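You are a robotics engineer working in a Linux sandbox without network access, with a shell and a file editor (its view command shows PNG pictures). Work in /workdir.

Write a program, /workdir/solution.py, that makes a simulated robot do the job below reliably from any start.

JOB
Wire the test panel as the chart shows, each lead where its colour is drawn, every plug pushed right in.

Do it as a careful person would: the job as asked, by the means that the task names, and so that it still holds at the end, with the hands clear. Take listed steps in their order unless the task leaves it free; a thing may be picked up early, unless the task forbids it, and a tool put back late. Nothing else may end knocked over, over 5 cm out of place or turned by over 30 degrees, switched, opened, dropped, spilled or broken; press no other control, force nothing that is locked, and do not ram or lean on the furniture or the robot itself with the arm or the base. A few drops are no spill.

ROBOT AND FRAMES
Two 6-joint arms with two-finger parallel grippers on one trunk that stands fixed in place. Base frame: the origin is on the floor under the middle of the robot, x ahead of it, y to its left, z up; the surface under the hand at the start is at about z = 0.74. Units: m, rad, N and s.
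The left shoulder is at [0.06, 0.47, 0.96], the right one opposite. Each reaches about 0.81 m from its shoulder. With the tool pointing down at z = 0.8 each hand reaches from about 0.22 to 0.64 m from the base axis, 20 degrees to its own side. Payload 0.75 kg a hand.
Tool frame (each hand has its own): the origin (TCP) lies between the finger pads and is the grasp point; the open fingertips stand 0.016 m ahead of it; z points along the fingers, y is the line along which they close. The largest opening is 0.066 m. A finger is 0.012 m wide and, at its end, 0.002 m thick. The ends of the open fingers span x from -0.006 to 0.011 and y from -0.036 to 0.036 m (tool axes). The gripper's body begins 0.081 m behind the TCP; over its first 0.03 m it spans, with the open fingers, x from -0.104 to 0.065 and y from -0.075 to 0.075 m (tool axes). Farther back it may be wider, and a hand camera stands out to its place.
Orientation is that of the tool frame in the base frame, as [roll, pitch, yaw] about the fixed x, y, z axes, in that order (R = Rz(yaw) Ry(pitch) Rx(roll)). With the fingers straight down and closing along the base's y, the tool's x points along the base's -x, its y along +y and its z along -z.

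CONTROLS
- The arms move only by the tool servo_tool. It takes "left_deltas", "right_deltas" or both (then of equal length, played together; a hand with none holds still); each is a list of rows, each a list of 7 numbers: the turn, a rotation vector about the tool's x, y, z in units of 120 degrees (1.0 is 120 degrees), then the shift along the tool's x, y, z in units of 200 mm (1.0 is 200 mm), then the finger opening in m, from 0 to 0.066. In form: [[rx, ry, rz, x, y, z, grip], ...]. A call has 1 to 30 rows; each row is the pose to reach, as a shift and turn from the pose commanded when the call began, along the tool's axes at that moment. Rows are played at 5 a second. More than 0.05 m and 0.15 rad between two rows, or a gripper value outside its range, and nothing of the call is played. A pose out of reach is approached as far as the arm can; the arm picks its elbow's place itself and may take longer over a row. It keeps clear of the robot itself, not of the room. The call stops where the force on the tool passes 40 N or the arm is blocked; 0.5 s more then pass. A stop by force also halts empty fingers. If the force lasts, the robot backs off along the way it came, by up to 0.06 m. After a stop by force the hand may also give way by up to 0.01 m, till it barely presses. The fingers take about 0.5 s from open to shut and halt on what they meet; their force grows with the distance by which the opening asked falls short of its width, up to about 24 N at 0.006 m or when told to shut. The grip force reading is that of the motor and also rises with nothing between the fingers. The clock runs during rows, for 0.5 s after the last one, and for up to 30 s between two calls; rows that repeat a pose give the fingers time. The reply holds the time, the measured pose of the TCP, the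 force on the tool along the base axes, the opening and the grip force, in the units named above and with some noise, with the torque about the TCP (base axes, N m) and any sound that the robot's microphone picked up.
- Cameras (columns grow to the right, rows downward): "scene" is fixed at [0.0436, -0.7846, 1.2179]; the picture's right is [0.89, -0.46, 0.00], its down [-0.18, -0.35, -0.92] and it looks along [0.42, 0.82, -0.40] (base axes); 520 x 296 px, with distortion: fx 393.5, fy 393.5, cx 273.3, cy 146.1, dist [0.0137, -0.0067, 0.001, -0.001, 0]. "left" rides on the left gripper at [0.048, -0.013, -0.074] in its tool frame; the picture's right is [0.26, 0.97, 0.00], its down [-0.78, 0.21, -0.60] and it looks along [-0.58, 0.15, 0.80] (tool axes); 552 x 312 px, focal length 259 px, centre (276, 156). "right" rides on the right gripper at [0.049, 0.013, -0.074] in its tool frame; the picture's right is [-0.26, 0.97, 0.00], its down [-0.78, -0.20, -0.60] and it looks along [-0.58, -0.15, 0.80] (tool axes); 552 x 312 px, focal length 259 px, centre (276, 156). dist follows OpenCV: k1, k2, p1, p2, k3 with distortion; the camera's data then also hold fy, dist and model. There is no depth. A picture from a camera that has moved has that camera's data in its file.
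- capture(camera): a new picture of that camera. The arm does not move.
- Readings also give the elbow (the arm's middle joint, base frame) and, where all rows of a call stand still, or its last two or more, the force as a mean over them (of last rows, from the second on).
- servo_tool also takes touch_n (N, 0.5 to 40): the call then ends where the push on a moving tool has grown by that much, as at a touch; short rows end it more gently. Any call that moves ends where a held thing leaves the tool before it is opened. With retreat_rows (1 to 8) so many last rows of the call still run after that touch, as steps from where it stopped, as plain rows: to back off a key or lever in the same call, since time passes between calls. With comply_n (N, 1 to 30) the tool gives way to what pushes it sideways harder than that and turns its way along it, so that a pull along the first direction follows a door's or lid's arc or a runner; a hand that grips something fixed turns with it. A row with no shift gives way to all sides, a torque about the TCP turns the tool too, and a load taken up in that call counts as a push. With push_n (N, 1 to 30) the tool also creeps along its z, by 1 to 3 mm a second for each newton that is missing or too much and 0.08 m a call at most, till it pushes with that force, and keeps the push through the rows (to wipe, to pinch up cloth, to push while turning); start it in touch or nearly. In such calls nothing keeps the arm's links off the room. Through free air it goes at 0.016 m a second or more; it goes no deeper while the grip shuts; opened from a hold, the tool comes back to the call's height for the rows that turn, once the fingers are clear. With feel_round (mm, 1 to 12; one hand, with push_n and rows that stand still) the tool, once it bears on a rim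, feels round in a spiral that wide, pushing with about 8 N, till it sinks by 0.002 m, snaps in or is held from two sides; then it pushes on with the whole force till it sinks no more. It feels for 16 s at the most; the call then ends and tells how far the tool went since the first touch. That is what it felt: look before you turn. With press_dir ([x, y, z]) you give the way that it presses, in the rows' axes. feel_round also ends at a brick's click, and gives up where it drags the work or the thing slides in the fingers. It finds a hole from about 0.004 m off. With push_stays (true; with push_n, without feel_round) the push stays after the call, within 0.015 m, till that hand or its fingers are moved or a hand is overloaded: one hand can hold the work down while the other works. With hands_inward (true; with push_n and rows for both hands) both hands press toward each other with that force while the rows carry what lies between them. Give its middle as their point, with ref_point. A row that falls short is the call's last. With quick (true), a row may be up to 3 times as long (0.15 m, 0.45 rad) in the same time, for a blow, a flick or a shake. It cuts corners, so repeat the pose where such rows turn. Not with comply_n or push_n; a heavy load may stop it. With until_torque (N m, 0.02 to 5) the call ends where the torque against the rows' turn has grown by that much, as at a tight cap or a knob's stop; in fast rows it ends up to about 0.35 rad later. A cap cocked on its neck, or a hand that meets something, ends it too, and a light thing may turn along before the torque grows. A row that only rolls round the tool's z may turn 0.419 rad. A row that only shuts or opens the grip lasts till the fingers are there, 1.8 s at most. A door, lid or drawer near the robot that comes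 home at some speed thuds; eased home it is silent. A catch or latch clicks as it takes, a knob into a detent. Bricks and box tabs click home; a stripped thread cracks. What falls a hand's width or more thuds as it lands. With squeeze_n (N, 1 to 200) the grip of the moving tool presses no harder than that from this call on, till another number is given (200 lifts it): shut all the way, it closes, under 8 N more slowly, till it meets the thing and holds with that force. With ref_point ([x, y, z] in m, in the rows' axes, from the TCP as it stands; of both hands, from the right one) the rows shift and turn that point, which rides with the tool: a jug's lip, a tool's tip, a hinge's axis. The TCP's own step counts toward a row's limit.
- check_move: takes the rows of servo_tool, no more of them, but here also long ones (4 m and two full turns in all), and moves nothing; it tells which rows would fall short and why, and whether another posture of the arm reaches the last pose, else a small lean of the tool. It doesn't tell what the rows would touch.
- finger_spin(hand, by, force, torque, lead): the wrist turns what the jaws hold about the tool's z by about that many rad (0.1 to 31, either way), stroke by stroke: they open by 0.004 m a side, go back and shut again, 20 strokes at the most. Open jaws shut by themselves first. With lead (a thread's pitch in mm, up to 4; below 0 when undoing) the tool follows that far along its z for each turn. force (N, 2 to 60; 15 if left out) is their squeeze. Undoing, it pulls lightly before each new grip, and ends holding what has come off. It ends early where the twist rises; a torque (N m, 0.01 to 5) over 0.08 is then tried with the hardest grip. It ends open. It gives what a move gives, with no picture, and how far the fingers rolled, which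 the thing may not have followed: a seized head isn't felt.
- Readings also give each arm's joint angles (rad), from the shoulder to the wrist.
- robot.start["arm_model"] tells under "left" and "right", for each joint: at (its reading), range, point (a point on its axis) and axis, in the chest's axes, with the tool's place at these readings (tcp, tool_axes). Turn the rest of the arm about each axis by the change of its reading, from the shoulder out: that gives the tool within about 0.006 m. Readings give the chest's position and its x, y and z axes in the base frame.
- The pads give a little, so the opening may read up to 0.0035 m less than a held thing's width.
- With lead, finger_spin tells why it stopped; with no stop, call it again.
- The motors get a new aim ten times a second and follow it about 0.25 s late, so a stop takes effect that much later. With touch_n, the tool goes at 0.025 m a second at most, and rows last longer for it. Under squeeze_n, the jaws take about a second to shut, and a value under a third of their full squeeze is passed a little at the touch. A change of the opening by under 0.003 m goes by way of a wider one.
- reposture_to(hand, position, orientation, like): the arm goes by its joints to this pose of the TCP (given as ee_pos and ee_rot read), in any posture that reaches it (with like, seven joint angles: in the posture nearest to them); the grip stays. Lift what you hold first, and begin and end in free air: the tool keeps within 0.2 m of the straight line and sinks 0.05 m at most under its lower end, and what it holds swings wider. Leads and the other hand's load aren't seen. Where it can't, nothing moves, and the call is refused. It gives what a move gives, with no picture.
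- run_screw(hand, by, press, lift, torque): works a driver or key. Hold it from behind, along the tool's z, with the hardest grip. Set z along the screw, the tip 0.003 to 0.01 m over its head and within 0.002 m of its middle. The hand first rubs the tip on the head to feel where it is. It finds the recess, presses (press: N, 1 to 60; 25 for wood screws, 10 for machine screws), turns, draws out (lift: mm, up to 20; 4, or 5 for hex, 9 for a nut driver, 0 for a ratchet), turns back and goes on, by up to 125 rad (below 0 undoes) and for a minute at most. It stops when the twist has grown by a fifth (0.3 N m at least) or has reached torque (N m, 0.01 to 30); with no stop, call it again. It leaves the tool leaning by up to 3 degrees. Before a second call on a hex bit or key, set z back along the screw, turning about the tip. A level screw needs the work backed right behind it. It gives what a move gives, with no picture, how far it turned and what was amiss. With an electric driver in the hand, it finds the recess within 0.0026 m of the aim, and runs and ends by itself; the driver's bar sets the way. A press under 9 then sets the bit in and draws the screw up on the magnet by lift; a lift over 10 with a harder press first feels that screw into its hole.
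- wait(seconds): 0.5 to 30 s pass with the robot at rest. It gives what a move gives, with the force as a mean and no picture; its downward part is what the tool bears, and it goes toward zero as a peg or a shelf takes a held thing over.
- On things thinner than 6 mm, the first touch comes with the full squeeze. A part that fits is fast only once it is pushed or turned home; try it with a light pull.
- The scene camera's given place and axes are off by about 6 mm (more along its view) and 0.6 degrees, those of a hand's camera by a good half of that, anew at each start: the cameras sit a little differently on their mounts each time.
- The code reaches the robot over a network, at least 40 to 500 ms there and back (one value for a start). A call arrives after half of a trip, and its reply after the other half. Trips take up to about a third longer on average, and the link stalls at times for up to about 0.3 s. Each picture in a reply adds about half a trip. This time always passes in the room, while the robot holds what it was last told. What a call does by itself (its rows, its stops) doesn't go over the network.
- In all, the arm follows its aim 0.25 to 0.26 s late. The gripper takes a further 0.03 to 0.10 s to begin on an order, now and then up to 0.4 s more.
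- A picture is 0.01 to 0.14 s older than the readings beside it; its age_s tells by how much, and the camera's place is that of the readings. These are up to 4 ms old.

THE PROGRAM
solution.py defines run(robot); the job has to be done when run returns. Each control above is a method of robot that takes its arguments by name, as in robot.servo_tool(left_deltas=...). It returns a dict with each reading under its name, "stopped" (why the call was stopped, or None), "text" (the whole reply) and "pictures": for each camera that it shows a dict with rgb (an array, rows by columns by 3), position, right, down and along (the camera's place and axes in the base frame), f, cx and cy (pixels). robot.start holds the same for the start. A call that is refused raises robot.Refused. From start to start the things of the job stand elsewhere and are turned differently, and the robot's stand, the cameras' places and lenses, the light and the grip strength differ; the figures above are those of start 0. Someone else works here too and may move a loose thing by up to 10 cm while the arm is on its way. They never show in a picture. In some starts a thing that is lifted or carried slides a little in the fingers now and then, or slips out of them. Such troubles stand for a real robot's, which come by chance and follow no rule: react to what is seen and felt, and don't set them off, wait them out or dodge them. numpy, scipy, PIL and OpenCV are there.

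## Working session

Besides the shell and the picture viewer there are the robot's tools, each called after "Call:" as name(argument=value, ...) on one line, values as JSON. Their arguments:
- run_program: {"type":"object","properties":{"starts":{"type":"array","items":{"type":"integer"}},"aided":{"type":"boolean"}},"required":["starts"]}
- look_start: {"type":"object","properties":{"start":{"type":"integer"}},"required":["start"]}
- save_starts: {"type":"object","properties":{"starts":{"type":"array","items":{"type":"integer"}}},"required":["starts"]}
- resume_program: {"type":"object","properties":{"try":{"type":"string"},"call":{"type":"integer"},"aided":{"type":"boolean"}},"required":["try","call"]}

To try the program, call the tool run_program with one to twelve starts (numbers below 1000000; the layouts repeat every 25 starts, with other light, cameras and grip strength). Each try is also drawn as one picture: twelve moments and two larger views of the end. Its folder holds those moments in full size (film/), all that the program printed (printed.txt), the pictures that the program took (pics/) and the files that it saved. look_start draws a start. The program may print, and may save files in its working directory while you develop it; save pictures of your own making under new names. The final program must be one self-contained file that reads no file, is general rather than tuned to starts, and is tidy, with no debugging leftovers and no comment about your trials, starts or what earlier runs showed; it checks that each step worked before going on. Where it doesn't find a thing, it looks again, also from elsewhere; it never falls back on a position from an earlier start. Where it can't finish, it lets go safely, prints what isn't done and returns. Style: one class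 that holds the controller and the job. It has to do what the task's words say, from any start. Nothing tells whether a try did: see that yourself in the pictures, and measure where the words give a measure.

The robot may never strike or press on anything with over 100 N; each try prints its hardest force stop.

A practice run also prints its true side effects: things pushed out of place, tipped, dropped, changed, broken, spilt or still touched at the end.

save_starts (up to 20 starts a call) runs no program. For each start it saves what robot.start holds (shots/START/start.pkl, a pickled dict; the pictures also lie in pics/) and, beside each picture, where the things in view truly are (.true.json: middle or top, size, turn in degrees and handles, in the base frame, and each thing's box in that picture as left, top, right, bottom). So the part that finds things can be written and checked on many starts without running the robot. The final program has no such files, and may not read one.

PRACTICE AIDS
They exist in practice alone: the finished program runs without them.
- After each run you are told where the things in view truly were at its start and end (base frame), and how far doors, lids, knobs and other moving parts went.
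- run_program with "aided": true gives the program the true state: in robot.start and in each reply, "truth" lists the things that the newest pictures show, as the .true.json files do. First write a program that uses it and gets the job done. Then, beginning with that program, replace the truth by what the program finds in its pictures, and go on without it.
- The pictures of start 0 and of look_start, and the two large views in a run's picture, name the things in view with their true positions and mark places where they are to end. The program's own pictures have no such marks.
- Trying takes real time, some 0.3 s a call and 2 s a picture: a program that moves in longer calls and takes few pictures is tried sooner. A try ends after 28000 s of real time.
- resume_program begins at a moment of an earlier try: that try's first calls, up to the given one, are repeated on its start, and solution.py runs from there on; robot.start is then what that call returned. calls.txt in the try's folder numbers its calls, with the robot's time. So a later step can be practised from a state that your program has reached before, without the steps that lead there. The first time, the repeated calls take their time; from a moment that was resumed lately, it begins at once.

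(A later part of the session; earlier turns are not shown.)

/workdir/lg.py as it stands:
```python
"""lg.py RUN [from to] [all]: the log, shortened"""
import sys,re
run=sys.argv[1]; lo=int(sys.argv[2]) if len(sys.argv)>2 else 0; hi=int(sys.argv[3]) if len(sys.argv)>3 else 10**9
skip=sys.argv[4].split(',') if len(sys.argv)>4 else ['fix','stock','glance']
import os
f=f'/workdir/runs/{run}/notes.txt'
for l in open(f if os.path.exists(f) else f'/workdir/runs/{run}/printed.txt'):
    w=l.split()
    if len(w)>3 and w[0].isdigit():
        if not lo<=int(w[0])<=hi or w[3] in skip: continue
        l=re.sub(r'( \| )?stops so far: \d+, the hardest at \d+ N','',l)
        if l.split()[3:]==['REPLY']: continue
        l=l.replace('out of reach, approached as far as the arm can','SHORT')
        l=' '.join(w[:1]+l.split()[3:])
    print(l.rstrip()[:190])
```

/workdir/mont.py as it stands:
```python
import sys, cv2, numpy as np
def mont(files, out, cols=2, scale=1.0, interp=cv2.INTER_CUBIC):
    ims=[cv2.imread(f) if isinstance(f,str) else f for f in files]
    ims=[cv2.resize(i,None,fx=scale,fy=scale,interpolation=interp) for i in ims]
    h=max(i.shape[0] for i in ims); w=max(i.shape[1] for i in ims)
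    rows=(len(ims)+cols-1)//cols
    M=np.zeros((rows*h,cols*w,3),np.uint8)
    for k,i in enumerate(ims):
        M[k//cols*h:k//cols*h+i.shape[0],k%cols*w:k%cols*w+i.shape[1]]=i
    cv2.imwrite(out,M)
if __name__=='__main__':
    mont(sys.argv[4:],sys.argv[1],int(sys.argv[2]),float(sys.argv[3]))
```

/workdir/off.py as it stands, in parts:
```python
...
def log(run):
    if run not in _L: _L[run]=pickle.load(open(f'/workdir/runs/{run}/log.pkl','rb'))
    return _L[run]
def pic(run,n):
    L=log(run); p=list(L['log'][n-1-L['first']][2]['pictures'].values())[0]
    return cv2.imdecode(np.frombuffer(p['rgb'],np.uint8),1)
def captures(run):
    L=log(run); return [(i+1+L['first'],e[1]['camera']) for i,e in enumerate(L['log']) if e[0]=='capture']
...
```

View /workdir/v/a.png

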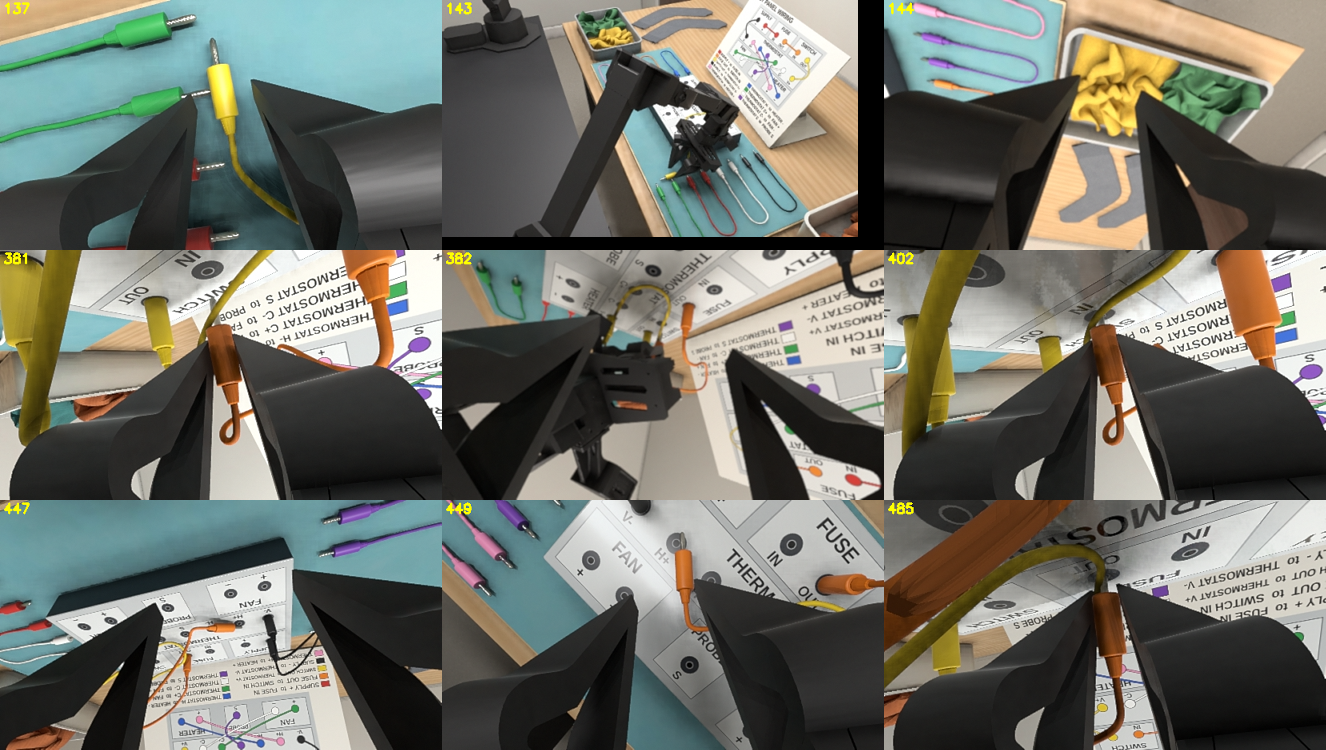

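```bash
cd /workdir && python lg.py 040_start8 613 640 fix,stock,glance,flat,width,few,hover | cut -c1-200; echo ...; python lg.py 040_start8 950 990 fix,stock,glance,flat,width,few,hover | cut -c1-165; echo; echo ==21;  python lg.py 040_start21 195 210 fix,stock,glance,flat,width,few,hover | cut -c1-165; echo ...; python lg.py 040_start21 760 916 fix,stock,glance,flat,width,few,hover,plug | cut -c1-165
```

```text
613 SEAT 4 True -0.5 20.33 20.33
613 MARK (3, 4)
613 share {1: 'left', 2: 'right'} {('left', 1): 1.2, ('left', 2): 1.9, ('right', 1): 0.9, ('right', 2): 0.7}
618 found [([0.45, -0.293, 0.746], [0.03, -1.0, -0.05], [0.89, 0.88]), ([0.408, -0.293, 0.747], [0.02, -1.0, -0.06], [0.84, 0.9])]
618 TROUBLE a plug lies where no hand can take it
623 MARK (1, 2)
627 PANEL MOVED [-0.0047 -0.0012 0 -0.0165] 15
627 found [([0.452, -0.293, 0.738], [0.03, -0.99, -0.1], [0.75, 0.7]), ([0.409, -0.295, 0.738], [0.01, -1.0, 0.02], [0.78, 0.61])]
627 TROUBLE a plug lies where no hand can take it
632 MARK (1, 2)
636 found [([0.402, -0.293, 0.756], [0.01, -0.99, 0.12], [0.84, 0.94]), ([0.442, -0.292, 0.756], [-0.01, -0.99, 0.12], [0.85, 0.89]), ([0.403, -0.292, 0.739], [-0.03, -0.85, 0.53], [0.8, 0.7
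636 pick (1, 2) right 1.425 55 [-0.0105 0.5735 -0.8192]
639 plug [0.4029 -0.2922 0.7551] [0.0058 -1 0] [0.6967] 0.855 [0 0 0] miss [-13.6 1.2 39.5]
...
952 hold right [23.4 -0.8 28.1] 50.44 [0.5726] 0.8358 was [22.5 -0.8 30] 50.08 0.8299 1.727
955 hold right [24.1 -0.8 27.5] 52.07 [0.4484] 0.8251 was [23.4 -0.8 28.1] 50.44 0.7784 1.263
955 hold left [26.9 -0.6 25.8] 50.65 [0.4339] 0.8328 was [26.6 -0.5 26.5] 50.48 0.767 0.6474
955 stereo [22.4 -1.2 29.8] 48.3 [0.4287 0.4863] moved [-1.1 -0.3 1.7]
957 dip [0.4 -0.2 -3.7] [-1.7, -4.0, 4.1]
959 hold right [21.9 -1.1 30.3] 46.85 [0.4649] 0.9092 was [22.4 -1.2 29.8] 48.3 0.8286 0.8367
959 push 0 [0 -0.1 -9.4] [-3.8, -2.8, 7.2]
960 push 3 [1.1 0.4 -12.4] [-9.4, -8.1, 14.2]
962 hold right [22.3 -1.1 29.2] 48.46 [0.3685] 0.9137 was [22.4 -1.2 29.8] 48.3 0.734 1.254
962 push 7 [1.2 0.4 -13.6] [-7.4, -6.3, 20.4]
964 hold right [22.1 -1 29.3] 48.16 [0.3272] 0.9202 was [22.4 -1.2 29.8] 48.3 0.6953 1.498
964 push 11 [1.2 0.5 -13.9] [-5.3, -5.8, 26.3]
966 hold right [21.1 -0.9 29.1] 48.21 [0.3065] 0.9108 was [22.4 -1.2 29.8] 48.3 0.6708 3.754
966 push 14 [1.9 0.8 -13.5] [-10.2, -10.4, 28.7]
968 hold right [21.6 -1.1 29.2] 48.84 [0.3916] 0.9197 was [21.1 -0.9 29.1] 48.21 0.7595 1.094
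968 pull [1.8 0.7 -13] [3.7, 5.7, -15.3]
973 SEAT 10 True 2.75 19.49 15.07
974 SEAT 10 True 2.75 19.21 14.89
982 hold right [23.6 0.2 21.8] 52.86 [0.4001] 0.9076 was [21.1 -0.9 29.1] 48.21 0.6419 7.585
984 hold right [22.2 -0.3 21.6] 51.96 [0.5084] 0.8527 was [23.6 0.2 21.8] 52.86 0.7573 4.121
984 TROUBLE a plug did not go right in

==21
196 hold right [28.8 -0.3 25.9] 54.19 [0.5089] 0.8469 was [27.4 -0.2 28.4] 50.42 0.8476 2.562
196 push 7 [2.7 1.4 -11.3] [-9.0, -10.3, 19.7]
198 hold right [28.6 -0.4 26.3] 53.79 [0.5249] 0.83 was [27.4 -0.2 28.4] 50.42 0.8569 2.065
198 push 11 [2.7 1.5 -11.6] [-2.9, -0.9, 18.3]
200 hold right [28.1 -0.4 26.8] 52.26 [0.4612] 0.8323 was [27.4 -0.2 28.4] 50.42 0.8139 0.9697
200 push 14 [2.9 1.5 -12] [-8.1, -10.6, 24.6]
201 REPLY heard: snap
204 hold right [25.7 0.1 28.2] 46.9 [0.4097] 0.863 was [27.4 -0.2 28.4] 50.42 0.6645 4.577
204 stereo [25.4 0.2 29] 46.46 [0.4069 0.2993] moved [-0.3122 0.1034 0.7914]
205 REPLY heard: pop
206 dip [1.02 1.32 0.0342] [2.3, 3.6, 4.5]
207 rub [1.484 1.246 -0.7084] [6.3, 10.6, 2.1]
208 dip [2.1 1.4 -1] [-8.7, -14.0, 7.6]
...
760 SEAT 13 True 0.5 20.63 20.63
760 MARK (10, 13)
760 share {7: 'left', 16: 'right'} {('left', 7): 1.6, ('left', 16): 0.9, ('right', 7): inf, ('right', 16): 0.8}
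765 found [([0.325, 0.272, 0.74], [-0.15, 0.53, 0.84], [0.5, 0.83]), ([0.366, 0.276, 0.743], [0.12, 0.95, -0.3], [0.52, 0.74]), ([0.365, 0.265, 0.745], [0.2, 0.87, -
765 TROUBLE a plug lies where no hand can take it
770 MARK (7, 16)
774 found [([0.368, 0.275, 0.739], [-0.36, 0.53, 0.76], [0.76, 0.66]), ([0.325, 0.276, 0.736], [-0.16, 0.71, 0.69], [0.79, 0.57]), ([0.321, 0.272, 0.754], [0.08, 0.7
774 TROUBLE a plug lies where no hand can take it
779 MARK (7, 16)
783 found [([0.362, 0.276, 0.753], [-0.01, 0.99, -0.14], [0.94, 0.65]), ([0.321, 0.276, 0.754], [-0.02, 0.99, -0.1], [0.85, 0.7])]
783 pick (7, 16) left 2.229 55 [-0.0064 -0.5736 -0.8191]
793 hold left [24.9 -0.4 26.9] 55.87 [0.4641] 0.8954 was [25.1 -0 27.6] 54.63 0.8223 1.131
793 MARK (7, 16)
800 in air [0.3631 -0.0335 0.9472] [-0.0427 -0.019 0.9989] [0.7148 0.7262] [0.5797 0.6208] cable [-17.1 3.5 121.8]
800 air grasp right 1.505 45 0.3714 [0.7308 0.2843 -0.6206] 0.02497
810 hold right [23 0.3 33.3] 40.42 [0.5268] 0.7032 was [24.1 0 30.7] 45.59 0.7262 3.651
810 MARK (7, 16)
810 insert 7 left -95
814 hold left [25.7 -0.6 26.8] 56.82 [0.3664] 0.7961 was [24.9 -0.4 26.9] 55.87 0.6848 2.03
817 hold left [25.7 -0.6 26.7] 57.5 [0.4402] 0.5843 was [25.7 -0.6 26.8] 56.82 0.6739 0.07155
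817 hold right [23.5 0.2 32.2] 40.87 [0.4309] 0.8948 was [23 0.3 33.3] 40.42 0.8062 0.9447
817 no stereo [False, False]
821 dip [-1.3 0.2 -1.6] [-6.2, 1.7, 10.5]
822 rub [-0.5 -2.7 -1.7] [9.1, -3.8, -2.1]
823 dip [-0.4 -2.7 -1.9] [-6.9, 3.6, 10.4]
827 hold left [24.7 -0.9 23.9] 61.89 [0.3505] 0.5455 was [25.7 -0.6 26.8] 56.82 0.4808 5.616
827 hold right [23.6 0.4 32] 40.82 [0.456] 0.9015 was [23 0.3 33.3] 40.42 0.8152 0.9186
827 no stereo [False, False]
831 dip [0.4197 -0.7053 0.345] [-8.2, 5.2, 11.8]
832 rub [0.8127 -1.274 0.4689] [7.6, -2.4, -0.6]
833 dip [1.041 -1.369 0.392] [-10.5, 6.0, 12.4]
837 hold left [24.3 -0.7 24.2] 61.26 [0.3837] 0.5109 was [24.7 -0.9 23.9] 61.89 0.5881 0.9915
837 hold right [23.6 0.4 32] 40.73 [0.4375] 0.9499 was [23 0.3 33.3] 40.42 0.8099 0.8628
837 no stereo [False, False]
841 dip [0.8814 -0.5726 0.244] [-6.9, 3.4, 11.8]
842 rub [0.628 -0.9108 0.5392] [7.1, -2.4, -0.6]
843 dip [0.6644 -0.8654 0.5587] [-5.3, 2.6, 7.7]
847 hold left [25.5 -0.6 25] 62.15 [0.4281] 0.5538 was [24.7 -0.9 23.9] 61.89 0.6496 3.174
847 hold right [23.6 0.4 32] 40.94 [0.4605] 0.9165 was [23 0.3 33.3] 40.42 0.8027 0.9614
847 no stereo [False, False]
852 dip [0.1115 0.122 -0.68] [-4.9, 1.9, 8.1]
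853 rub [1.163 -1.13 -0.684] [8.7, -2.5, -2.4]
854 dip [1.276 -1.185 -0.8192] [-8.6, 2.9, 10.8]
858 hold left [25.7 -0.7 25.9] 60.88 [0.4793] 0.5167 was [25.5 -0.6 25] 62.15 0.686 1.605
858 hold right [23.6 0.3 32.1] 40.86 [0.3958] 0.9435 was [23 0.3 33.3] 40.42 0.8036 0.8949
858 no stereo [False, False]
861 dip [0.035 0.1121 -0.8679] [-4.2, 1.9, 8.8]
862 rub [0.3 -1.6 -0.8] [5.8, -1.2, -0.7]
863 dip [0.4 -1.7 -0.9] [-8.4, 3.9, 10.6]
864 TROUBLE a plug did not go into its socket
868 MARK (7, 16)
868 insert 16 right -25
870 hold right [23.5 0.1 32.9] 41.57 [0.503] 0.8789 was [23 0.3 33.3] 40.42 0.8546 0.6308
873 hold right [23.5 0 32.9] 41.71 [0.5521] 0.9142 was [23.5 0.1 32.9] 41.57 0.9178 0.04404
873 hold left [26 -0.7 25.5] 61.68 [0.546] 0.8217 was [25.5 -0.6 25] 62.15 0.8746 1.804
873 stereo [23.2 -0.1 34.2] 42.16 [0.4832 0.3729] moved [-0.2784 -0.1658 1.379]
877 dip [-0.7 0.6 -3.9] [-2.6, -8.7, 3.3]
879 hold right [23.6 -0.1 33.1] 42.46 [0.3973] 0.9188 was [23.2 -0.1 34.2] 42.16 0.7633 0.9112
879 push 0 [-0.7 0.7 -8.6] [4.1, 13.6, -0.8]
880 push 3 [-0.9 1.1 -10.8] [-9.0, -14.7, 10.5]
881 REPLY heard: snap
881 push 7 [-0.6 1 -15.5] [0.1, 6.1, 15.9]
882 push 11 [-0.6 1 -15.4] [0.6, 3.9, 14.0]
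886 SEAT 16 True 2 17.56 12.27
887 SEAT 16 True 1.75 17.59 12.41
895 hold right [19.2 -0.6 35.1] 33.05 [0.3434] 0.9173 was [23.2 -0.1 34.2] 42.16 0.6165 9.994
896 REPLY heard: pop
897 hold right [19.6 -0.9 34.9] 34 [0.3809] 0.8877 was [19.2 -0.6 35.1] 33.05 0.7359 0.7624
897 TROUBLE a plug did not go right in
900 MARK (7, 16)
900 insert 16 right -5
902 hold right [22.9 -0.3 30.4] 44.53 [0.5249] 0.8296 was [19.6 -0.9 34.9] 34 0.759 5.74
905 hold right [23.5 -0.3 29.9] 46.42 [0.4546] 0.9076 was [22.9 -0.3 30.4] 44.53 0.8177 1.126
905 hold left [25.9 -0.5 25.8] 62.17 [0.4968] 0.8209 was [25.5 -0.6 25] 62.15 0.7056 2.242
905 stereo [22.1 -0.7 32] 43.27 [0.4853 0.408] moved [-0.8 -0.4 1.6]
907 dip [-1.5 -0.2 -3.6] [-2.9, -3.5, 3.7]
909 hold right [22.1 -0.4 31.8] 42.78 [0.4369] 0.923 was [22.1 -0.7 32] 43.27 0.8061 0.1743
909 push 0 [-0.5 0.1 -8.8] [-3.9, -0.7, 6.9]
910 push 3 [-1 -0.2 -10.4] [-3.4, -1.3, 11.8]
911 REPLY heard: snap
911 push 7 [-0.5 0 -15.3] [-8.7, -11.4, 17.3]
912 push 11 [-0.6 0 -15.2] [-1.7, -0.6, 14.3]
915 MARK (7, 16)
915 lay left 3.15 [0.3486 0.1284 0.7579] [-0.278 -0.9606 0] [0 -0 -1] [-0.2458 -0.8493 0.4672] 80
916 REPLY stopped in row 7 (right hand): the force on the tool passed its limit at 40 N (the readings are from after the stop); the commanded pose is now the measure
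916 TROUBLE an arm was stopped
```

```bash
cd /workdir && python - <<'EOF'
from off import *
ims=[]
for run,ns in (('040_start21',(917,918,919,886,816,817)),('040_start8',(966,973,984))):
    for n in ns:
        im=cv2.resize(pic(run,n),(552,312)); cv2.putText(im,run[9:]+':'+str(n),(4,16),0,0.55,(0,255,255),2); ims.append(im)
mont(ims,'v/a.png',3,0.8)
EOF
```

```text
(no output)
```

View /workdir/v/a.png

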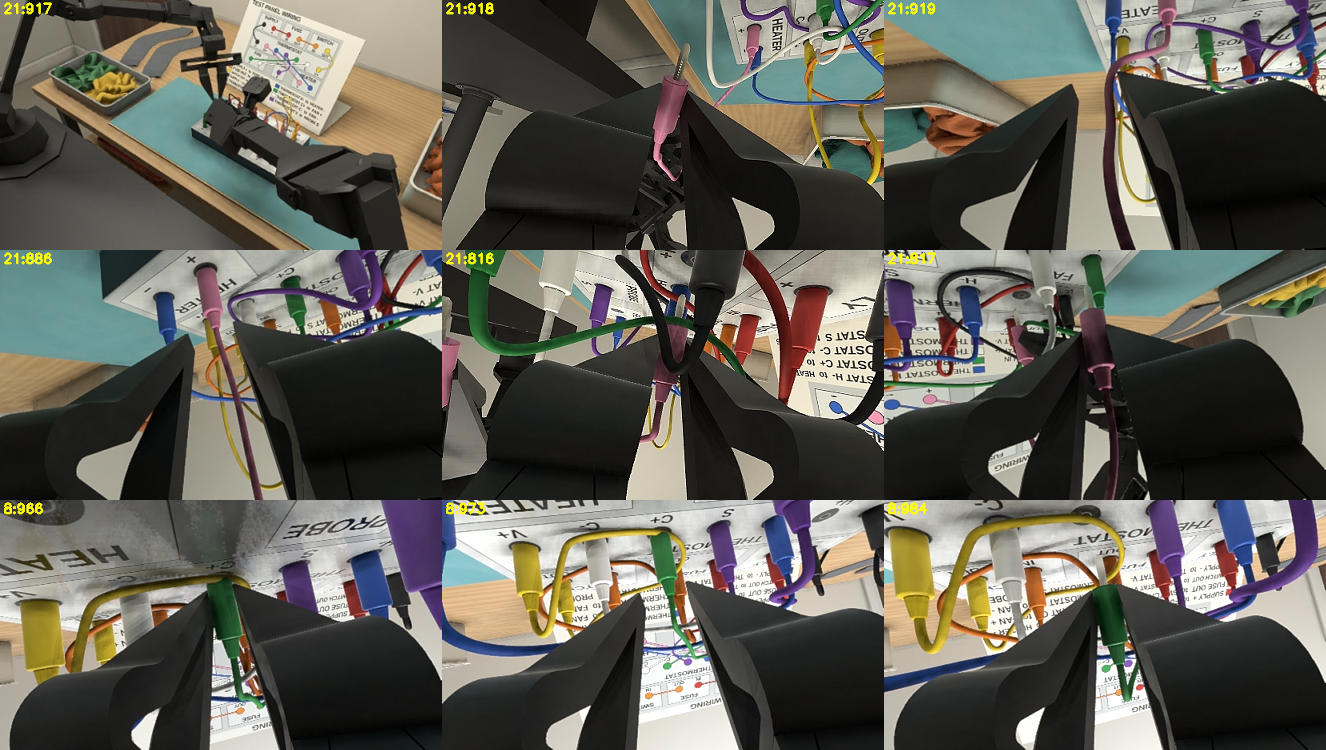

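```bash
cd /workdir && python lg.py 040_start2 558 807 fix,stock,glance,flat,width,few,hover,MARK | cut -c1-150; python - <<'EOF'
from off import *
L=log('040_start21')
for n in range(912,917):
    e=L['log'][n-1]
    if e[0]!='capture': print(n,[ (k,len(v)) for k,v in e[1].items() if 'deltas' in k],e[2]['right_ee_pos'],e[2]['right_joint angles'],e[2]['right_ft_force'],e[2]['right_elbow'],e[2]['left_ee_pos'])
EOF
```

```text
558 SEAT 17 True 0.25 19.88 19.88
558 share {11: 'right', 14: 'left'} {('left', 11): 1.8, ('left', 14): 0.8, ('right', 11): 1.5, ('right', 14): 0.8}
563 found [([0.464, -0.147, 0.761], [-0.01, -1.0, -0.06], [0.85, 0.82]), ([0.424, -0.147, 0.76], [-0.01, -1.0, -0.05], [0.84, 0.81])]
563 pick (11, 14) right 1.755 48 [0.0039 0.7141 -0.7001]
565 plug [0.463 -0.146 0.7568] [-0.0132 -0.9999 0] [0.5862] 0.7459 [0 0 0] miss [-19.8 2.4 43.4]
567 plug [0.4628 -0.1461 0.7568] [-0.0127 -0.9999 0] [0.5533] 0.7846 [-0.2103 -0.0842 0.0325] miss [-8 0.6 12.3]
569 plug [0.4628 -0.146 0.7569] [-0.016 -0.9999 -0.0001] [0.5081] 0.7963 [0.0088 0.0724 0.0772] miss [-4 -1.7 0.9]
571 plug [0.4627 -0.146 0.7569] [-0.0146 -0.9999 -0] [0.5394] 0.7885 [-0.038 -0.044 -0.009] miss [-4 -1.7 0.7]
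574 hold right [21.3 -0.5 29.9] 48.97 [0.6287] 0.9797 was [20.1 0 31.1] 47.72 1.021 1.804
581 in air [0.3372 0.0196 0.9538] [-0.04 0.0356 0.9986] [0.8538 0.8417] [0.6039 0.5612] cable [-17.2 2.4 124.1]
581 air grasp left 1.861 45 -0.3714 [0.686 -0.3869 -0.6162] 0.02382
583 plug [0.3369 0.0201 0.9542] [-0.0332 0.034 0.9989] [0.6017] 0.6643 [0 0 0] miss [0.3 0.1 44.5]
585 plug [0.334 0.0202 0.9517] [-0.0583 0.0472 0.9972] [0.4858] 0.6983 [-2.9 0.2 -2.4] miss [3.8 1.5 15.2]
587 plug [0.3274 0.0199 0.9534] [-0.0522 0.1042 0.9932] [0.3754] 0.5737 [-6.6 -0.4 1.7] miss [4.6 -1.4 -4.3]
589 plug [0.322 0.0197 0.9545] [-0.0235 0.1235 0.9921] [0.351] 0.6727 [-5.3 -0.1 1.2] miss [3.7 -0 -3.3]
591 plug [0.3235 0.0202 0.9541] [-0.0603 0.0978 0.9934] [0.3112] 0.5812 [1.486 0.4179 -0.4341] miss [0.1 0.6 1.8]
592 TROUBLE the fingers missed a plug
604 in air [0.3316 0.0154 0.9495] [-0.3803 -0.085 0.921] [0.8979 0.7002] [0.5192 0.267] cable [-13.6 4.6 123.4]
604 air grasp left 1.225 45 0 [0.8778 0.2939 -0.3782] 0.03948
606 plug [0.3279 0.0133 0.9509] [-0.3817 -0.1096 0.9178] [0.4959] 0.8209 [0 0 0] miss [-0.4 -0.4 37.5]
608 plug [0.3333 0.0156 0.9495] [-0.3336 -0.1098 0.9363] [0.5052] 0.4191 [5.4 2.3 -1.4] miss [-0.4 -0.7 19.9]
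610 plug [0.325 0.0134 0.951] [-0.3652 -0.0329 0.9304] [0.135] 0.2973 [-8.3 -2.2 1.5] miss [2.7 0.1 -8.6]
612 plug [0.331 0.0145 0.949] [-0.3546 -0.106 0.929] [0.5848] 0.3953 [6 1.1 -2] miss [0.1 -1.4 6.7]
614 TROUBLE a plug is not where it was seen
625 in air [0.3365 0.0159 0.9489] [-0.0089 0.0377 0.9992] [0.8504 0.7804] [0.4857 0.4812] cable [-22.5 4.1 124]
625 air grasp left 1.56 45 -0.3714 [0.666 -0.3891 -0.6364] 0.02366
627 plug [0.3351 0.0163 0.9497] [-0.0264 0.0474 0.9985] [0.5792] 0.7484 [0 0 0] miss [-0.4 -0.7 42.4]
629 plug [0.3335 0.0165 0.9475] [-0.0871 0.0572 0.9946] [0.529] 0.6522 [-1.6 0.2 -2.2] miss [1.6 0.1 15.5]
631 plug [0.3303 0.0165 0.9485] [-0.0804 0.0955 0.9922] [0.3974] 0.6099 [-3.1 0 0.9] miss [2.8 -0 -2.2]
633 plug [0.3313 0.0166 0.948] [-0.0623 0.0623 0.9961] [0.4362] 0.5873 [0.9768 0.0945 -0.4774] miss [1.207 -0.3216 1.089]
635 hold left [21.5 -0.5 37.2] 40.92 [0.4074] 0.9697 was [24.7 0 32.1] 42.6 0.7147 3.895
635 insert 11 right 85
639 hold right [21.2 -0.6 30.2] 49.49 [0.4202] 0.5231 was [21.3 -0.5 29.9] 48.97 0.6464 0.4058
642 hold right [21.5 -0.5 30] 50.16 [0.2942] 0.6777 was [21.2 -0.6 30.2] 49.49 0.5653 0.7327
642 hold left [21.7 -0.5 36.6] 40.98 [0.3418] 0.9815 was [21.5 -0.5 37.2] 40.92 0.7344 0.6766
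642 stereo [21.7 -0 29.5] 50.05 [0.3451 0.3853] moved [0.5292 0.6277 -0.7258]
646 dip [-0.9 -1 -4] [-4.9, -4.3, 5.2]
648 hold right [20.7 0.2 13.3] 77.55 [0.3461] 0.8805 was [21.7 -0 29.5] 50.05 0.614 21.32
648 push 0 [-1.3 -11.9 2] [-0.7, -2.5, 7.5]
649 TROUBLE a plug has swung in the fingers
653 insert 14 left 30
655 hold left [21.6 -0.6 37.5] 40.87 [0.4807] 0.9155 was [21.5 -0.5 37.2] 40.92 0.8469 0.6664
658 hold left [22 -0.5 36.6] 41.76 [0.4905] 0.96 was [21.6 -0.6 37.5] 40.87 0.8745 0.9536
658 hold right [22.4 0.3 26.7] 48.71 [0.6055] 0.8611 was [20.7 0.2 13.3] 77.55 0.5914 20.48
658 stereo [21.6 -0.3 38.1] 42.76 [0.4533 0.3706] moved [0.0154 0.3306 0.6535]
662 dip [-0.4 -0.7 -4.9] [-1.1, 3.3, 3.4]
664 hold left [21.7 -0.2 38] 42.77 [0.3594] 0.9836 was [21.6 -0.3 38.1] 42.76 0.7528 0.0729
664 push 0 [-0.6 -0.1 -8.8] [-2.1, -1.0, 6.2]
665 push 3 [0.3 -0.8 -12.3] [-6.1, 6.6, 12.5]
666 REPLY heard: snap
666 push 7 [0.4 -0.3 -16.2] [-1.6, -0.2, 15.4]
667 push 11 [0.4 -0.3 -16.2] [2.0, -4.7, 10.4]
671 SEAT 14 True 0.25 16.37 16.37
671 insert 11 right 90
673 hold right [22.9 0.2 26.4] 49.79 [0.5094] 0.9296 was [22.4 0.3 26.7] 48.71 0.8813 0.9163
676 hold right [21.4 -0.1 29.8] 49.51 [0.3946] 0.8209 was [22.9 0.2 26.4] 49.79 0.7161 2.851
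676 stereo [23.6 0.2 25.4] 53.49 [0.3689 0.2842] moved [0.7382 -0.0007 -1.024]
682 dip [-0.0372 0.6225 0.7141] [-3.6, -3.4, 8.2]
683 rub [-0.5142 0.3158 0.8083] [7.0, 3.1, 0.5]
684 dip [-0.1505 1.105 0.508] [-6.3, -5.9, 9.5]
688 hold right [23 -0.1 7.1] 103.1 [0.2891] 0.9004 was [23.6 0.2 25.4] 53.49 0.5033 18.58
688 stereo [23 0.3 8.8] 100.9 [0.2373 0.1884] moved [-0.1 0.4 1.7]
696 dip [4.8 1.2 17.9] [-10.3, -11.1, 34.9]
697 REPLY stopped in row 3 (right hand): the force on the tool passed its limit at 40 N (the readings are from after the stop); the commanded pose is 
697 TROUBLE an arm was stopped
702 lay right 3.408 [0.2837 -0.0086 0.7568] [-0.758 0.6523 -0] [0 0 -1] [-0.7444 0.6405 -0.1888] 80
713 found [([0.436, 0.046, 0.805], [0.63, 0.77, -0.11], [0.78, 0.67]), ([0.343, -0.029, 0.75], [-0.42, -0.01, 0.91], [0.58, 0.5]), ([0.429, -0.005, 0.
713 pick (11, 14) left 7.793 78 [-0.0685 -0.3493 -0.9345]
716 plug [0.435 0.0451 0.7988] [0.5726 0.8198 0] [0.2314] 0.5486 [0 0 0] miss [-9.6 5.2 49.1]
718 plug [0.4332 0.0437 0.7988] [0.5697 0.8219 0] [0.1513] 0.4981 [-1.8 -1.4 -0] miss [-1.1 6.3 21.8]
720 plug [0.433 0.0396 0.7988] [0.4969 0.8678 -0] [0.1989] 0.496 [-0.2 -4.1 0] miss [-1.1 2.9 9.3]
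722 plug [0.4324 0.0395 0.7988] [0.4777 0.8785 -0] [0.1768] 0.5295 [-0.5786 -0.0185 -0.0067] miss [-0.3 4.1 7.8]
724 plug [0.4334 0.0363 0.804] [0.4329 0.9014 -0.0015] [0.3795] 0.5538 [1.1 -3.2 5.2] miss [2.3 0.9 4.3]
727 TROUBLE a plug is not between the fingers
737 found [([0.471, 0.099, 0.82], [0.32, 0.9, 0.31], [0.71, 0.9]), ([0.507, 0.13, 0.801], [-0.18, -0.96, -0.2], [0.62, 0.92]), ([0.5, 0.134, 0.849], [
737 pick (11, 14) left 5.975 65 [0.1055 -0.1745 -0.979]
739 plug [0.469 0.0996 0.82] [0.2946 0.8949 0.3351] [0.3] 0.6416 [0 0 0] miss [-1.8 2.7 44.6]
741 plug [0.4669 0.099 0.8197] [0.2498 0.8993 0.3591] [0.2387] 0.6244 [-2.2 -0.6 -0.3] miss [-0.8 2.7 13.9]
743 plug [0.4661 0.0959 0.815] [0.2494 0.9011 0.3546] [0.2912] 0.6284 [-0.7 -3.1 -4.7] miss [2.6 1.9 6.8]
745 plug [0.4631 0.095 0.8166] [0.311 0.8679 0.3872] [0.3015] 0.6288 [-3 -1 1.6] miss [3.3 4.9 1.3]
747 plug [0.4671 0.0958 0.8141] [0.3092 0.864 0.3974] [0.3644] 0.6733 [4 0.8 -2.5] miss [0.9 -0.4 4.6]
748 TROUBLE the fingers did not get round a plug
762 hold left [29.4 0.2 23.7] 62.16 [0.4863] 0.9937 was [24.3 0 30.1] 45 0.6442 8.873
763 REPLY heard: pop
764 hold left [29 0.2 22.7] 62.51 [0.2935] 0.9592 was [29.4 0.2 23.7] 62.16 0.6905 2.302
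771 in air [0.3364 0.0513 0.9571] [0.2624 -0.078 0.9618] [0.7159 0.7045] [0.2682 0.4327] cable [11.6 -17.3 120.8]
771 air grasp right 3.066 45 0.3714 [0.4494 0.4559 -0.7683] 0.01561
773 PANEL MOVED [0.0001 0.0037 0 -0.0235] 12
773 plug [0.3312 0.0502 0.9587] [0.2847 -0.0457 0.9575] [0.3653] 0.7015 [0 0 0] miss [5.1 0.4 40.2]
775 plug [0.3284 0.0492 0.9599] [0.2867 -0.0102 0.958] [0.4301] 0.7188 [-2.8 -1 1.2] miss [1.8 -0.5 12]
777 plug [0.326 0.0487 0.9608] [0.2462 0.0061 0.9692] [0.5063] 0.689 [-2.4 -0.5 0.8] miss [1.2 -0.8 -2]
779 plug [0.3273 0.0488 0.9608] [0.2696 -0.0002 0.963] [0.5015] 0.7123 [1.271 0.0625 -0.0355] miss [0.7121 -1.494 0.5687]
781 hold right [20.6 0.2 37.3] 27.03 [0.3527] 0.8968 was [25.1 -0 30.6] 45.14 0.5683 12.47
781 insert 11 right 25
785 hold right [32.6 -0.2 26] 62.49 [0.5] 0.9642 was [20.6 0.2 37.3] 27.03 0.6008 24.96
788 hold right [32.5 -0.1 26.4] 62.14 [0.4337] 0.9784 was [32.6 -0.2 26] 62.49 0.8251 0.195
788 hold left [29.6 -0.1 22.1] 63.91 [0.3995] 0.9708 was [29 0.2 22.7] 62.51 0.7878 1.332
788 no stereo [False, True]
794 dip [-1.3 -0.5 -4.5] [-2.5, -4.1, 5.8]
796 hold right [32.1 -0.4 26.3] 63.05 [0.5219] 0.9882 was [32.6 -0.2 26] 62.49 0.9172 1.707
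796 push 0 [1.5 0.8 -6.4] [-3.7, -3.7, 8.0]
797 push 3 [0.7 0.7 -9.7] [-5.5, -8.4, 16.4]
799 hold right [32.2 -0.5 25.4] 63.45 [0.3738] 0.9407 was [32.6 -0.2 26] 62.49 0.7501 1.998
799 push 7 [2.5 1.7 -10.6] [-6.1, -6.5, 19.6]
801 hold right [32.2 -0.3 24.7] 63.36 [0.3946] 0.8915 was [32.6 -0.2 26] 62.49 0.7512 2.691
801 push 11 [2.5 1.8 -11.4] [-6.8, -7.0, 25.4]
803 hold right [29.6 -0 21.8] 65.19 [0.5574] 0.9874 was [32.6 -0.2 26] 62.49 0.6766 12.31
803 push 14 [-0.5 0.7 -7.8] [-2.9, -4.4, 24.2]
804 TROUBLE a plug has swung in the fingers
912 [('right_deltas', 1)] [0.4149, 0.0076, 0.8149] [1.152, 0.862, 0.0, 1.248, -0.953, 0.92, 1.71] [-1.7, -0.6, 14.3] [0.1715, -0.2241, 1.11] [0.4229, 0.1313, 0.9368]
913 [('right_deltas', 1)] [0.4147, 0.0073, 0.8153] [1.152, 0.86, 0.0, 1.248, -0.948, 0.922, 1.709] [3.1, 6.5, -6.4] [0.1715, -0.2241, 1.11] [0.4229, 0.1312, 0.9369]
914 [('right_deltas', 1)] [0.4145, 0.006, 0.816] [1.152, 0.86, 0.0, 1.248, -0.948, 0.927, 1.705] [1.3, 3.8, -3.3] [0.1657, -0.2265, 1.1132] [0.423, 0.1311, 0.9369]
915 [('right_deltas', 3)] [0.3905, 0.0067, 0.8523] [1.196, 0.768, 0.0, 1.293, -0.918, 0.993, 1.689] [3.5, 11.4, -4.5] [0.1535, -0.2369, 1.1348] [0.423, 0.1311, 0.9369]
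916 [('right_deltas', 17)] [0.3797, -0.0309, 0.9006] [1.175, 0.634, 0.0, 1.321, -0.756, 1.157, 1.379] [-0.8, -2.2, -1.0] [0.1467, -0.2606, 1.1645] [0.415, 0.1213, 0.9376]
```

```bash
cd /workdir && python off.py 040_start2 3 0.8 585 589 591 606 610 642 648 688 713
```

```text
(no output)
```

View /workdir/v/a.png

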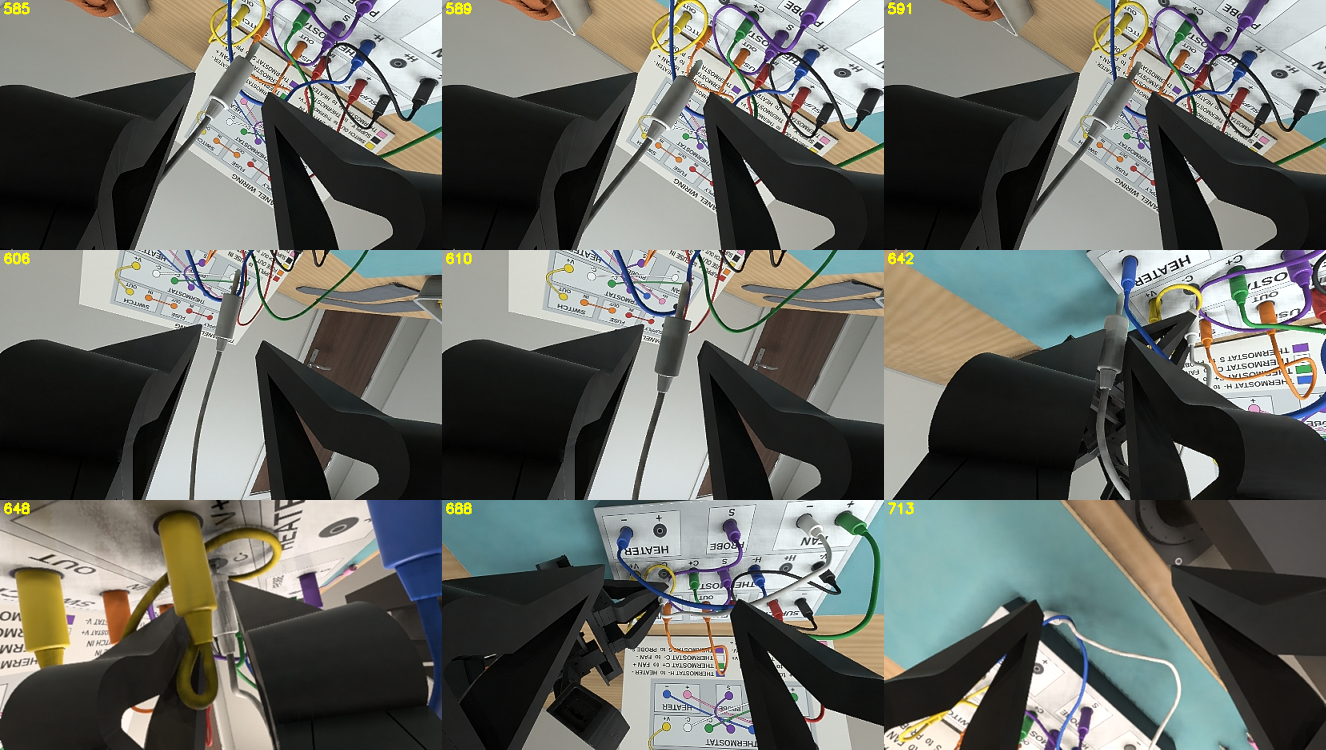

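```bash
cd /workdir && python - <<'EOF'
from off import *
print([c for c in captures('040_start21') if c[0]>895])
ims=[]
for n in (902,904,905,923,924,927,928,929):
    im=cv2.resize(pic('040_start21',n),(552,312)); cv2.putText(im,str(n),(4,16),0,0.55,(0,255,255),2); ims.append(im)
im=pic('040_start21',927); ims.append(cv2.resize(im[30:180,130:395],(552,312),interpolation=cv2.INTER_CUBIC))
mont(ims,'v/a.png',3,0.8)
L=log('040_start21')
for n in range(915,927):
    e=L['log'][n-1]
    if e[0]!='capture': print(n,[ (k,len(v)) for k,v in e[1].items() if 'deltas' in k],e[2]['right_ee_pos'],e[2]['right_ft_force'],e[2]['left_ee_pos'],e[2]['left_ft_force'],e[2]['left_joint angles'])
EOF
```

```text
[(897, 'right'), (898, 'scene'), (899, 'left'), (900, 'right'), (902, 'right'), (904, 'right'), (905, 'left'), (909, 'right'), (917, 'scene'), (918, 'left'), (919, 'right'), (922, 'scene'), (923, 'left'), (924, 'right'), (927, 'scene'), (928, 'left'), (929, 'right')]
915 [('right_deltas', 3)] [0.3905, 0.0067, 0.8523] [3.5, 11.4, -4.5] [0.423, 0.1311, 0.9369] [-2.3, 0.8, 0.1] [0.506, 0.595, 0.0, 1.25, 0.653, 1.475, -1.834]
916 [('right_deltas', 17)] [0.3797, -0.0309, 0.9006] [-0.8, -2.2, -1.0] [0.415, 0.1213, 0.9376] [-4.4, 2.5, -1.6] [0.529, 0.595, 0.0, 1.248, 0.66, 1.475, -1.827]
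920 [('right_deltas', 3)] [0.3599, -0.0274, 0.9189] [11.5, 15.1, -18.9] [0.4136, 0.1194, 0.9381] [3.1, -2.6, 1.0] [0.532, 0.595, 0.0, 1.25, 0.665, 1.475, -1.829]
921 [('right_deltas', 13)] [0.3561, -0.0474, 0.9065] [-0.1, -2.4, -2.2] [0.4091, 0.1147, 0.9385] [-3.3, 2.3, -1.6] [0.543, 0.595, 0.0, 1.251, 0.67, 1.475, -1.826]
925 [('right_deltas', 3)] [0.3314, -0.0353, 0.9315] [6.9, 13.3, -15.7] [0.4058, 0.1119, 0.9389] [-3.3, -0.2, 0.7] [0.552, 0.595, 0.0, 1.25, 0.67, 1.475, -1.826]
926 [('right_deltas', 13)] [0.3284, -0.06, 0.911] [-0.1, -3.2, -3.6] [0.4012, 0.1047, 0.9405] [3.7, -4.5, 0.5] [0.567, 0.595, 0.0, 1.248, 0.681, 1.471, -1.824]
```

View /workdir/v/a.png

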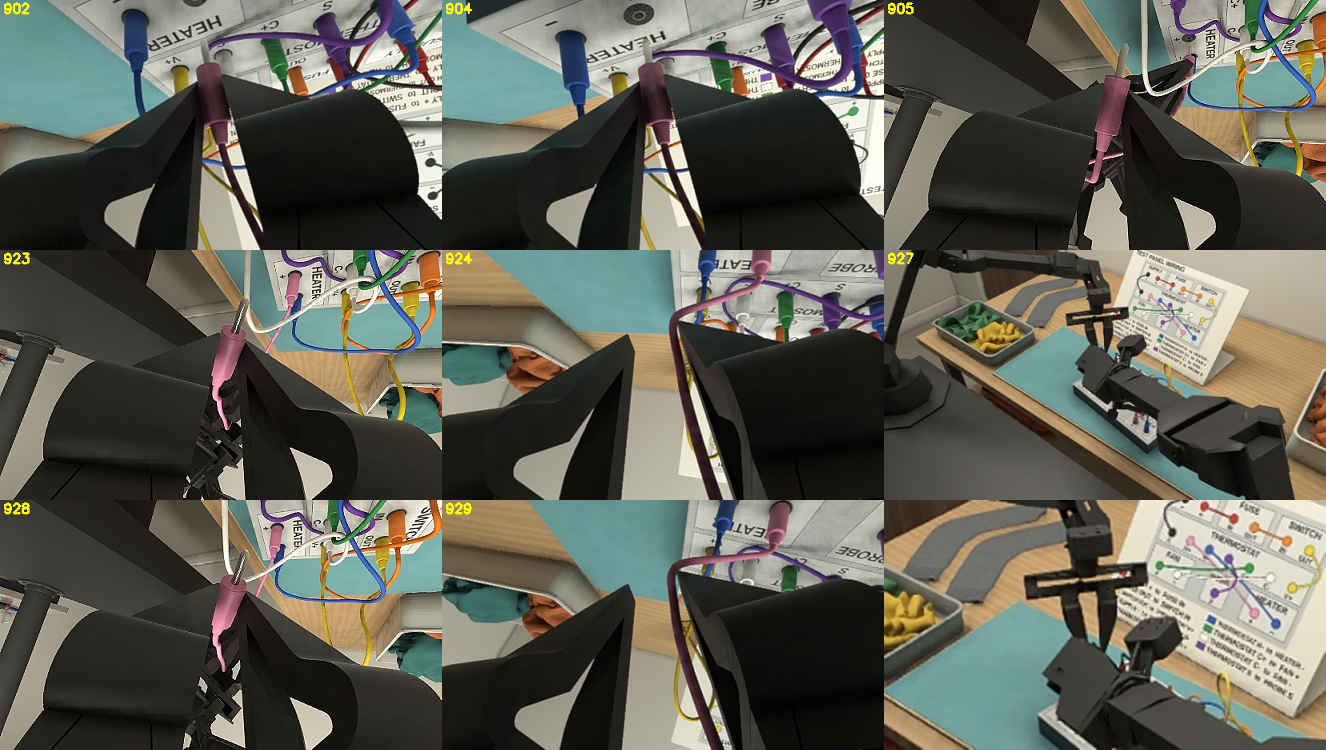

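```bash
cd /workdir && for r in 036_start0 037_start0 037_start16 038_start0 039_start0 040_start0 040_start8; do f=runs/$r/notes.txt; [ -f $f ] || f=runs/$r/printed.txt; echo $r $(awk '$1>=140 && $1 ~ /^[0-9]+$/ {print $1,$2,$3; exit}' $f) / $(tail -1 $f | cut -c1-20); done; grep MARK runs/040_start8/notes.txt | tail -4; nproc; uptime
```

```text
036_start0 142 286 379 / 195 375 510 REF
037_start0 143 257 385 / 335 555 971 MAR
037_start16 143 236 390 / 276 416 695 MAR
038_start0 142 355 476 / 311 675 996 TRO
039_start0 141 330 385 / 638 1297 1588 TRO
040_start0 140 338 347 / 805 1537 2089 TRO
040_start8 141 300 332 / 984 1734 2433 TRO
 899  1597  2207 MARK (11, 14)
 918  1622  2246 MARK (11, 14)
 933  1654  2271 MARK (10, 13)
 948  1689  2311 MARK (10, 13)
2
 03:42:16 up  2:50,  0 users,  load average: 0.02, 0.11, 0.29
```

```bash
cd /workdir && cat hs.py; for s in 0 8 21 2; do grep -E " insert |stereo|SEAT" runs/040_start$s/notes.txt | awk '{ $2="";$3=""; print }' | awk -v s=$s '/insert/{printf "\n%s: %s %s %s az%s ", s,$1,$3,$4,$5} /no stereo/{printf "NS "} / stereo \[[0-9]/{match($0,/\[[0-9.]+ [0-9.]+\] moved/); printf "%s ", substr($0,RSTART,RLENGTH-6)} /SEAT/{printf "seat %s ", $5}'; done | awk '{printf "%s%s", $0, (NR%2? " || " : "\n")}' | cut -c1-260
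```

```text
"""all pictures of a held plug by the holder's own camera"""
from off import *
import re, glob, os
def cases(runs):
    for run in runs:
        L=log(run); d,G=load(run,sorted(L['states'])[0]); d.quiet=True
        shares=[(int(l.split()[0]),int(re.search(r'share \{(\d+)',l).group(1))) for l in open(f'runs/{run}/notes.txt') if ' share ' in l]
        for n,m in sorted(L['meta'].items()):
            k=[s for c,s in shares if c<n]
            if not k: continue
            lead=next(l for l in d.leads if k[-1] in l.sockets)
            yield d,G,run,n,m,lead
        _L.pop(run,None)
from off import _L
RUNS=[f'{r}_start{s}' for r in ('038','039') for s in (0,8,21,6)]
 || 0: 82 5 right az25 [0.5669 0.4174] seat -0.25 
0: 145 12 right az20 [0.4189 0.4458] seat -0.25  || 0: 191 0 right az35 [0.4679 0.416] [0.4679 0.4058] seat -0.25 
0: 226 6 left az-15 [0.4114 0.4218] seat -1.5  || 0: 278 3 left az-15 [0.5511 0.4206] [0.4941 0.3918] seat 0.25 
0: 317 4 right az-25 [0.4607 0.2671] seat -0.5  || 0: 366 2 left az0 [0.4654 0.3799] seat -0.25 
0: 385 1 right az30 [0.4489 0.5184] seat 0  || 0: 438 9 left az-25 [0.548 0.3162] seat 0.75 
0: 465 15 right az35 [0.5184 0.5118] seat -0.25  || 0: 512 7 left az-15 [0.4983 0.4341] seat 0.25 
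0: 538 16 right az35 [0.4467 0.4275] seat -0.75  || 0: 589 11 right az90 [0.2838 0.3333] seat 1.25 
0: 612 14 left az-25 [0.4896 0.2653] seat 0.5  || 0: 660 8 left az-30 [0.5028 0.4127] seat 0.25 
0: 681 17 right az80 [0.4754 0.4095] seat -0.5  || 0: 732 10 right az-30 [0.3129 0.1853] [0.4062 0.2712] 
0: 753 13 left az-30 [0.5258 0.4837] seat 0.5  || 0: 771 10 right az-30 [0.3806 0.3431] 
8: 80 5 right az50 [0.5241 0.4033] seat -0.5  || 8: 172 5 right az60 [0.4336 0.3059] seat 0.25 
8: 215 12 right az55 [0.5874 0.3067] seat -0.25  || 8: 263 0 right az30 NS seat -0.25 
8: 284 6 left az-20 [0.4405 0.3892] seat -0.5  || 8: 334 3 right az-5 [0.4292 0.3721] seat -0.5 
8: 376 4 right az-25 [0.6071 0.1669] [0.5554 0.175] [0.5314 0.0875] [0.6028 0.0975] [0.6088 0.1123]  || 8: 521 3 right az-10 [0.5064 0.1208] [0.5499 0.568] seat -0.5 
8: 575 4 right az-25 [0.6602 0.2597] [0.6322 0.1757] seat -0.5  || 8: 661 1 left az-85 [0.5615 0.3952] seat -0.25 
8: 686 2 right az0 [0.5225 0.5122] seat -0.5  || 8: 735 9 right az15 [0.3822 0.2699] seat -0.25 
8: 756 15 left az-30 [0.3898 0.5686] seat -0.5  || 8: 808 8 left az-25 [0.4706 0.4913] seat -0.25 
8: 826 17 right az25 [0.5343 0.2634] seat 0  || 8: 875 11 right az-25 [0.5966 0.221] seat 0.5 
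8: 899 14 left az-30 [0.5332 0.4116] seat -1.75  || 8: 948 10 right az15 [0.4287 0.4863] seat 2.75 seat 2.75 
21: 80 5 left az-25 [0.4234 0.3689] seat 0.25  || 21: 107 12 right az15 [0.4143 0.2221] seat 1 
21: 160 4 left az-70 [0.516 0.4931] seat 0.25  || 21: 180 3 right az25 [0.5718 0.3903] [0.4069 0.2993] [0.469 0.2963] [0.3568 0.2834] seat 0.25 
21: 270 1 left az-60 [0.5275 0.504] seat 0.75  || 21: 314 2 left az-10 [0.5322 0.4392] seat -0.5 
21: 363 0 left az-70 [0.5348 0.1743] [0.5081 0.2551] [0.4652 0.1693] seat -1.25  || 21: 430 6 left az-60 [0.538 0.3916] seat 0.25 
21: 481 9 left az-15 [0.48 0.4375] seat 0  || 21: 499 15 right az25 [0.5589 0.4816] seat -0.5 
21: 552 11 right az15 [0.4195 0.3294] seat 0.25  || 21: 572 14 left az-25 [0.3846 0.213] [0.3981 0.2073] seat 1 
21: 642 8 left az-90 [0.2838 0.4889] seat -0.5  || 21: 663 17 right az20 [0.5425 0.4525] seat 0 
21: 711 10 right az15 [0.52 0.3998] [0.4558 0.3581] seat -0.75  || 21: 742 13 left az-85 [0.4792 0.5793] seat 0.5 
21: 810 7 left az-95 NS NS NS NS NS  || 21: 868 16 right az-25 [0.4832 0.3729] seat 2 seat 1.75 
21: 900 16 right az-5 [0.4853 0.408]  || 2: 82 5 left az-25 [0.3727 0.5402] seat 0.25 
2: 103 12 right az15 [0.3191 0.4482] seat 0.25  || 2: 152 1 left az-65 [0.4802 0.4912] seat 0 
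2: 172 2 right az30 [0.4605 0.4425] seat -0.25  || 2: 219 4 left az-25 [0.5117 0.4989] seat 0.25 
2: 241 3 right az25 [0.5189 0.3137] seat 0  || 2: 296 0 left az-75 [0.471 0.461] seat -0.75 
2: 336 6 left az-15 [0.4616 0.4794] seat -1  || 2: 385 9 left az-20 [0.4632 0.5182] seat 0.5 
2: 404 15 right az30 [0.5146 0.4465] seat -0.25  || 2: 453 10 right az25 [0.4759 0.4856] seat 0 
2: 472 13 left az-15 [0.4126 0.4649] seat 0.75  || 2: 521 8 left az-25 [0.4359 0.5074] seat 0.5 
2: 539 17 right az25 [0.515 0.4326] seat 0.25  || 2: 635 11 right az85 [0.3451 0.3853] 
2: 653 14 left az30 [0.4533 0.3706] seat 0.25  || 2: 671 11 right az90 [0.3689 0.2842] [0.2373 0.1884] 
2: 781 11 right az25 NS  || 
```

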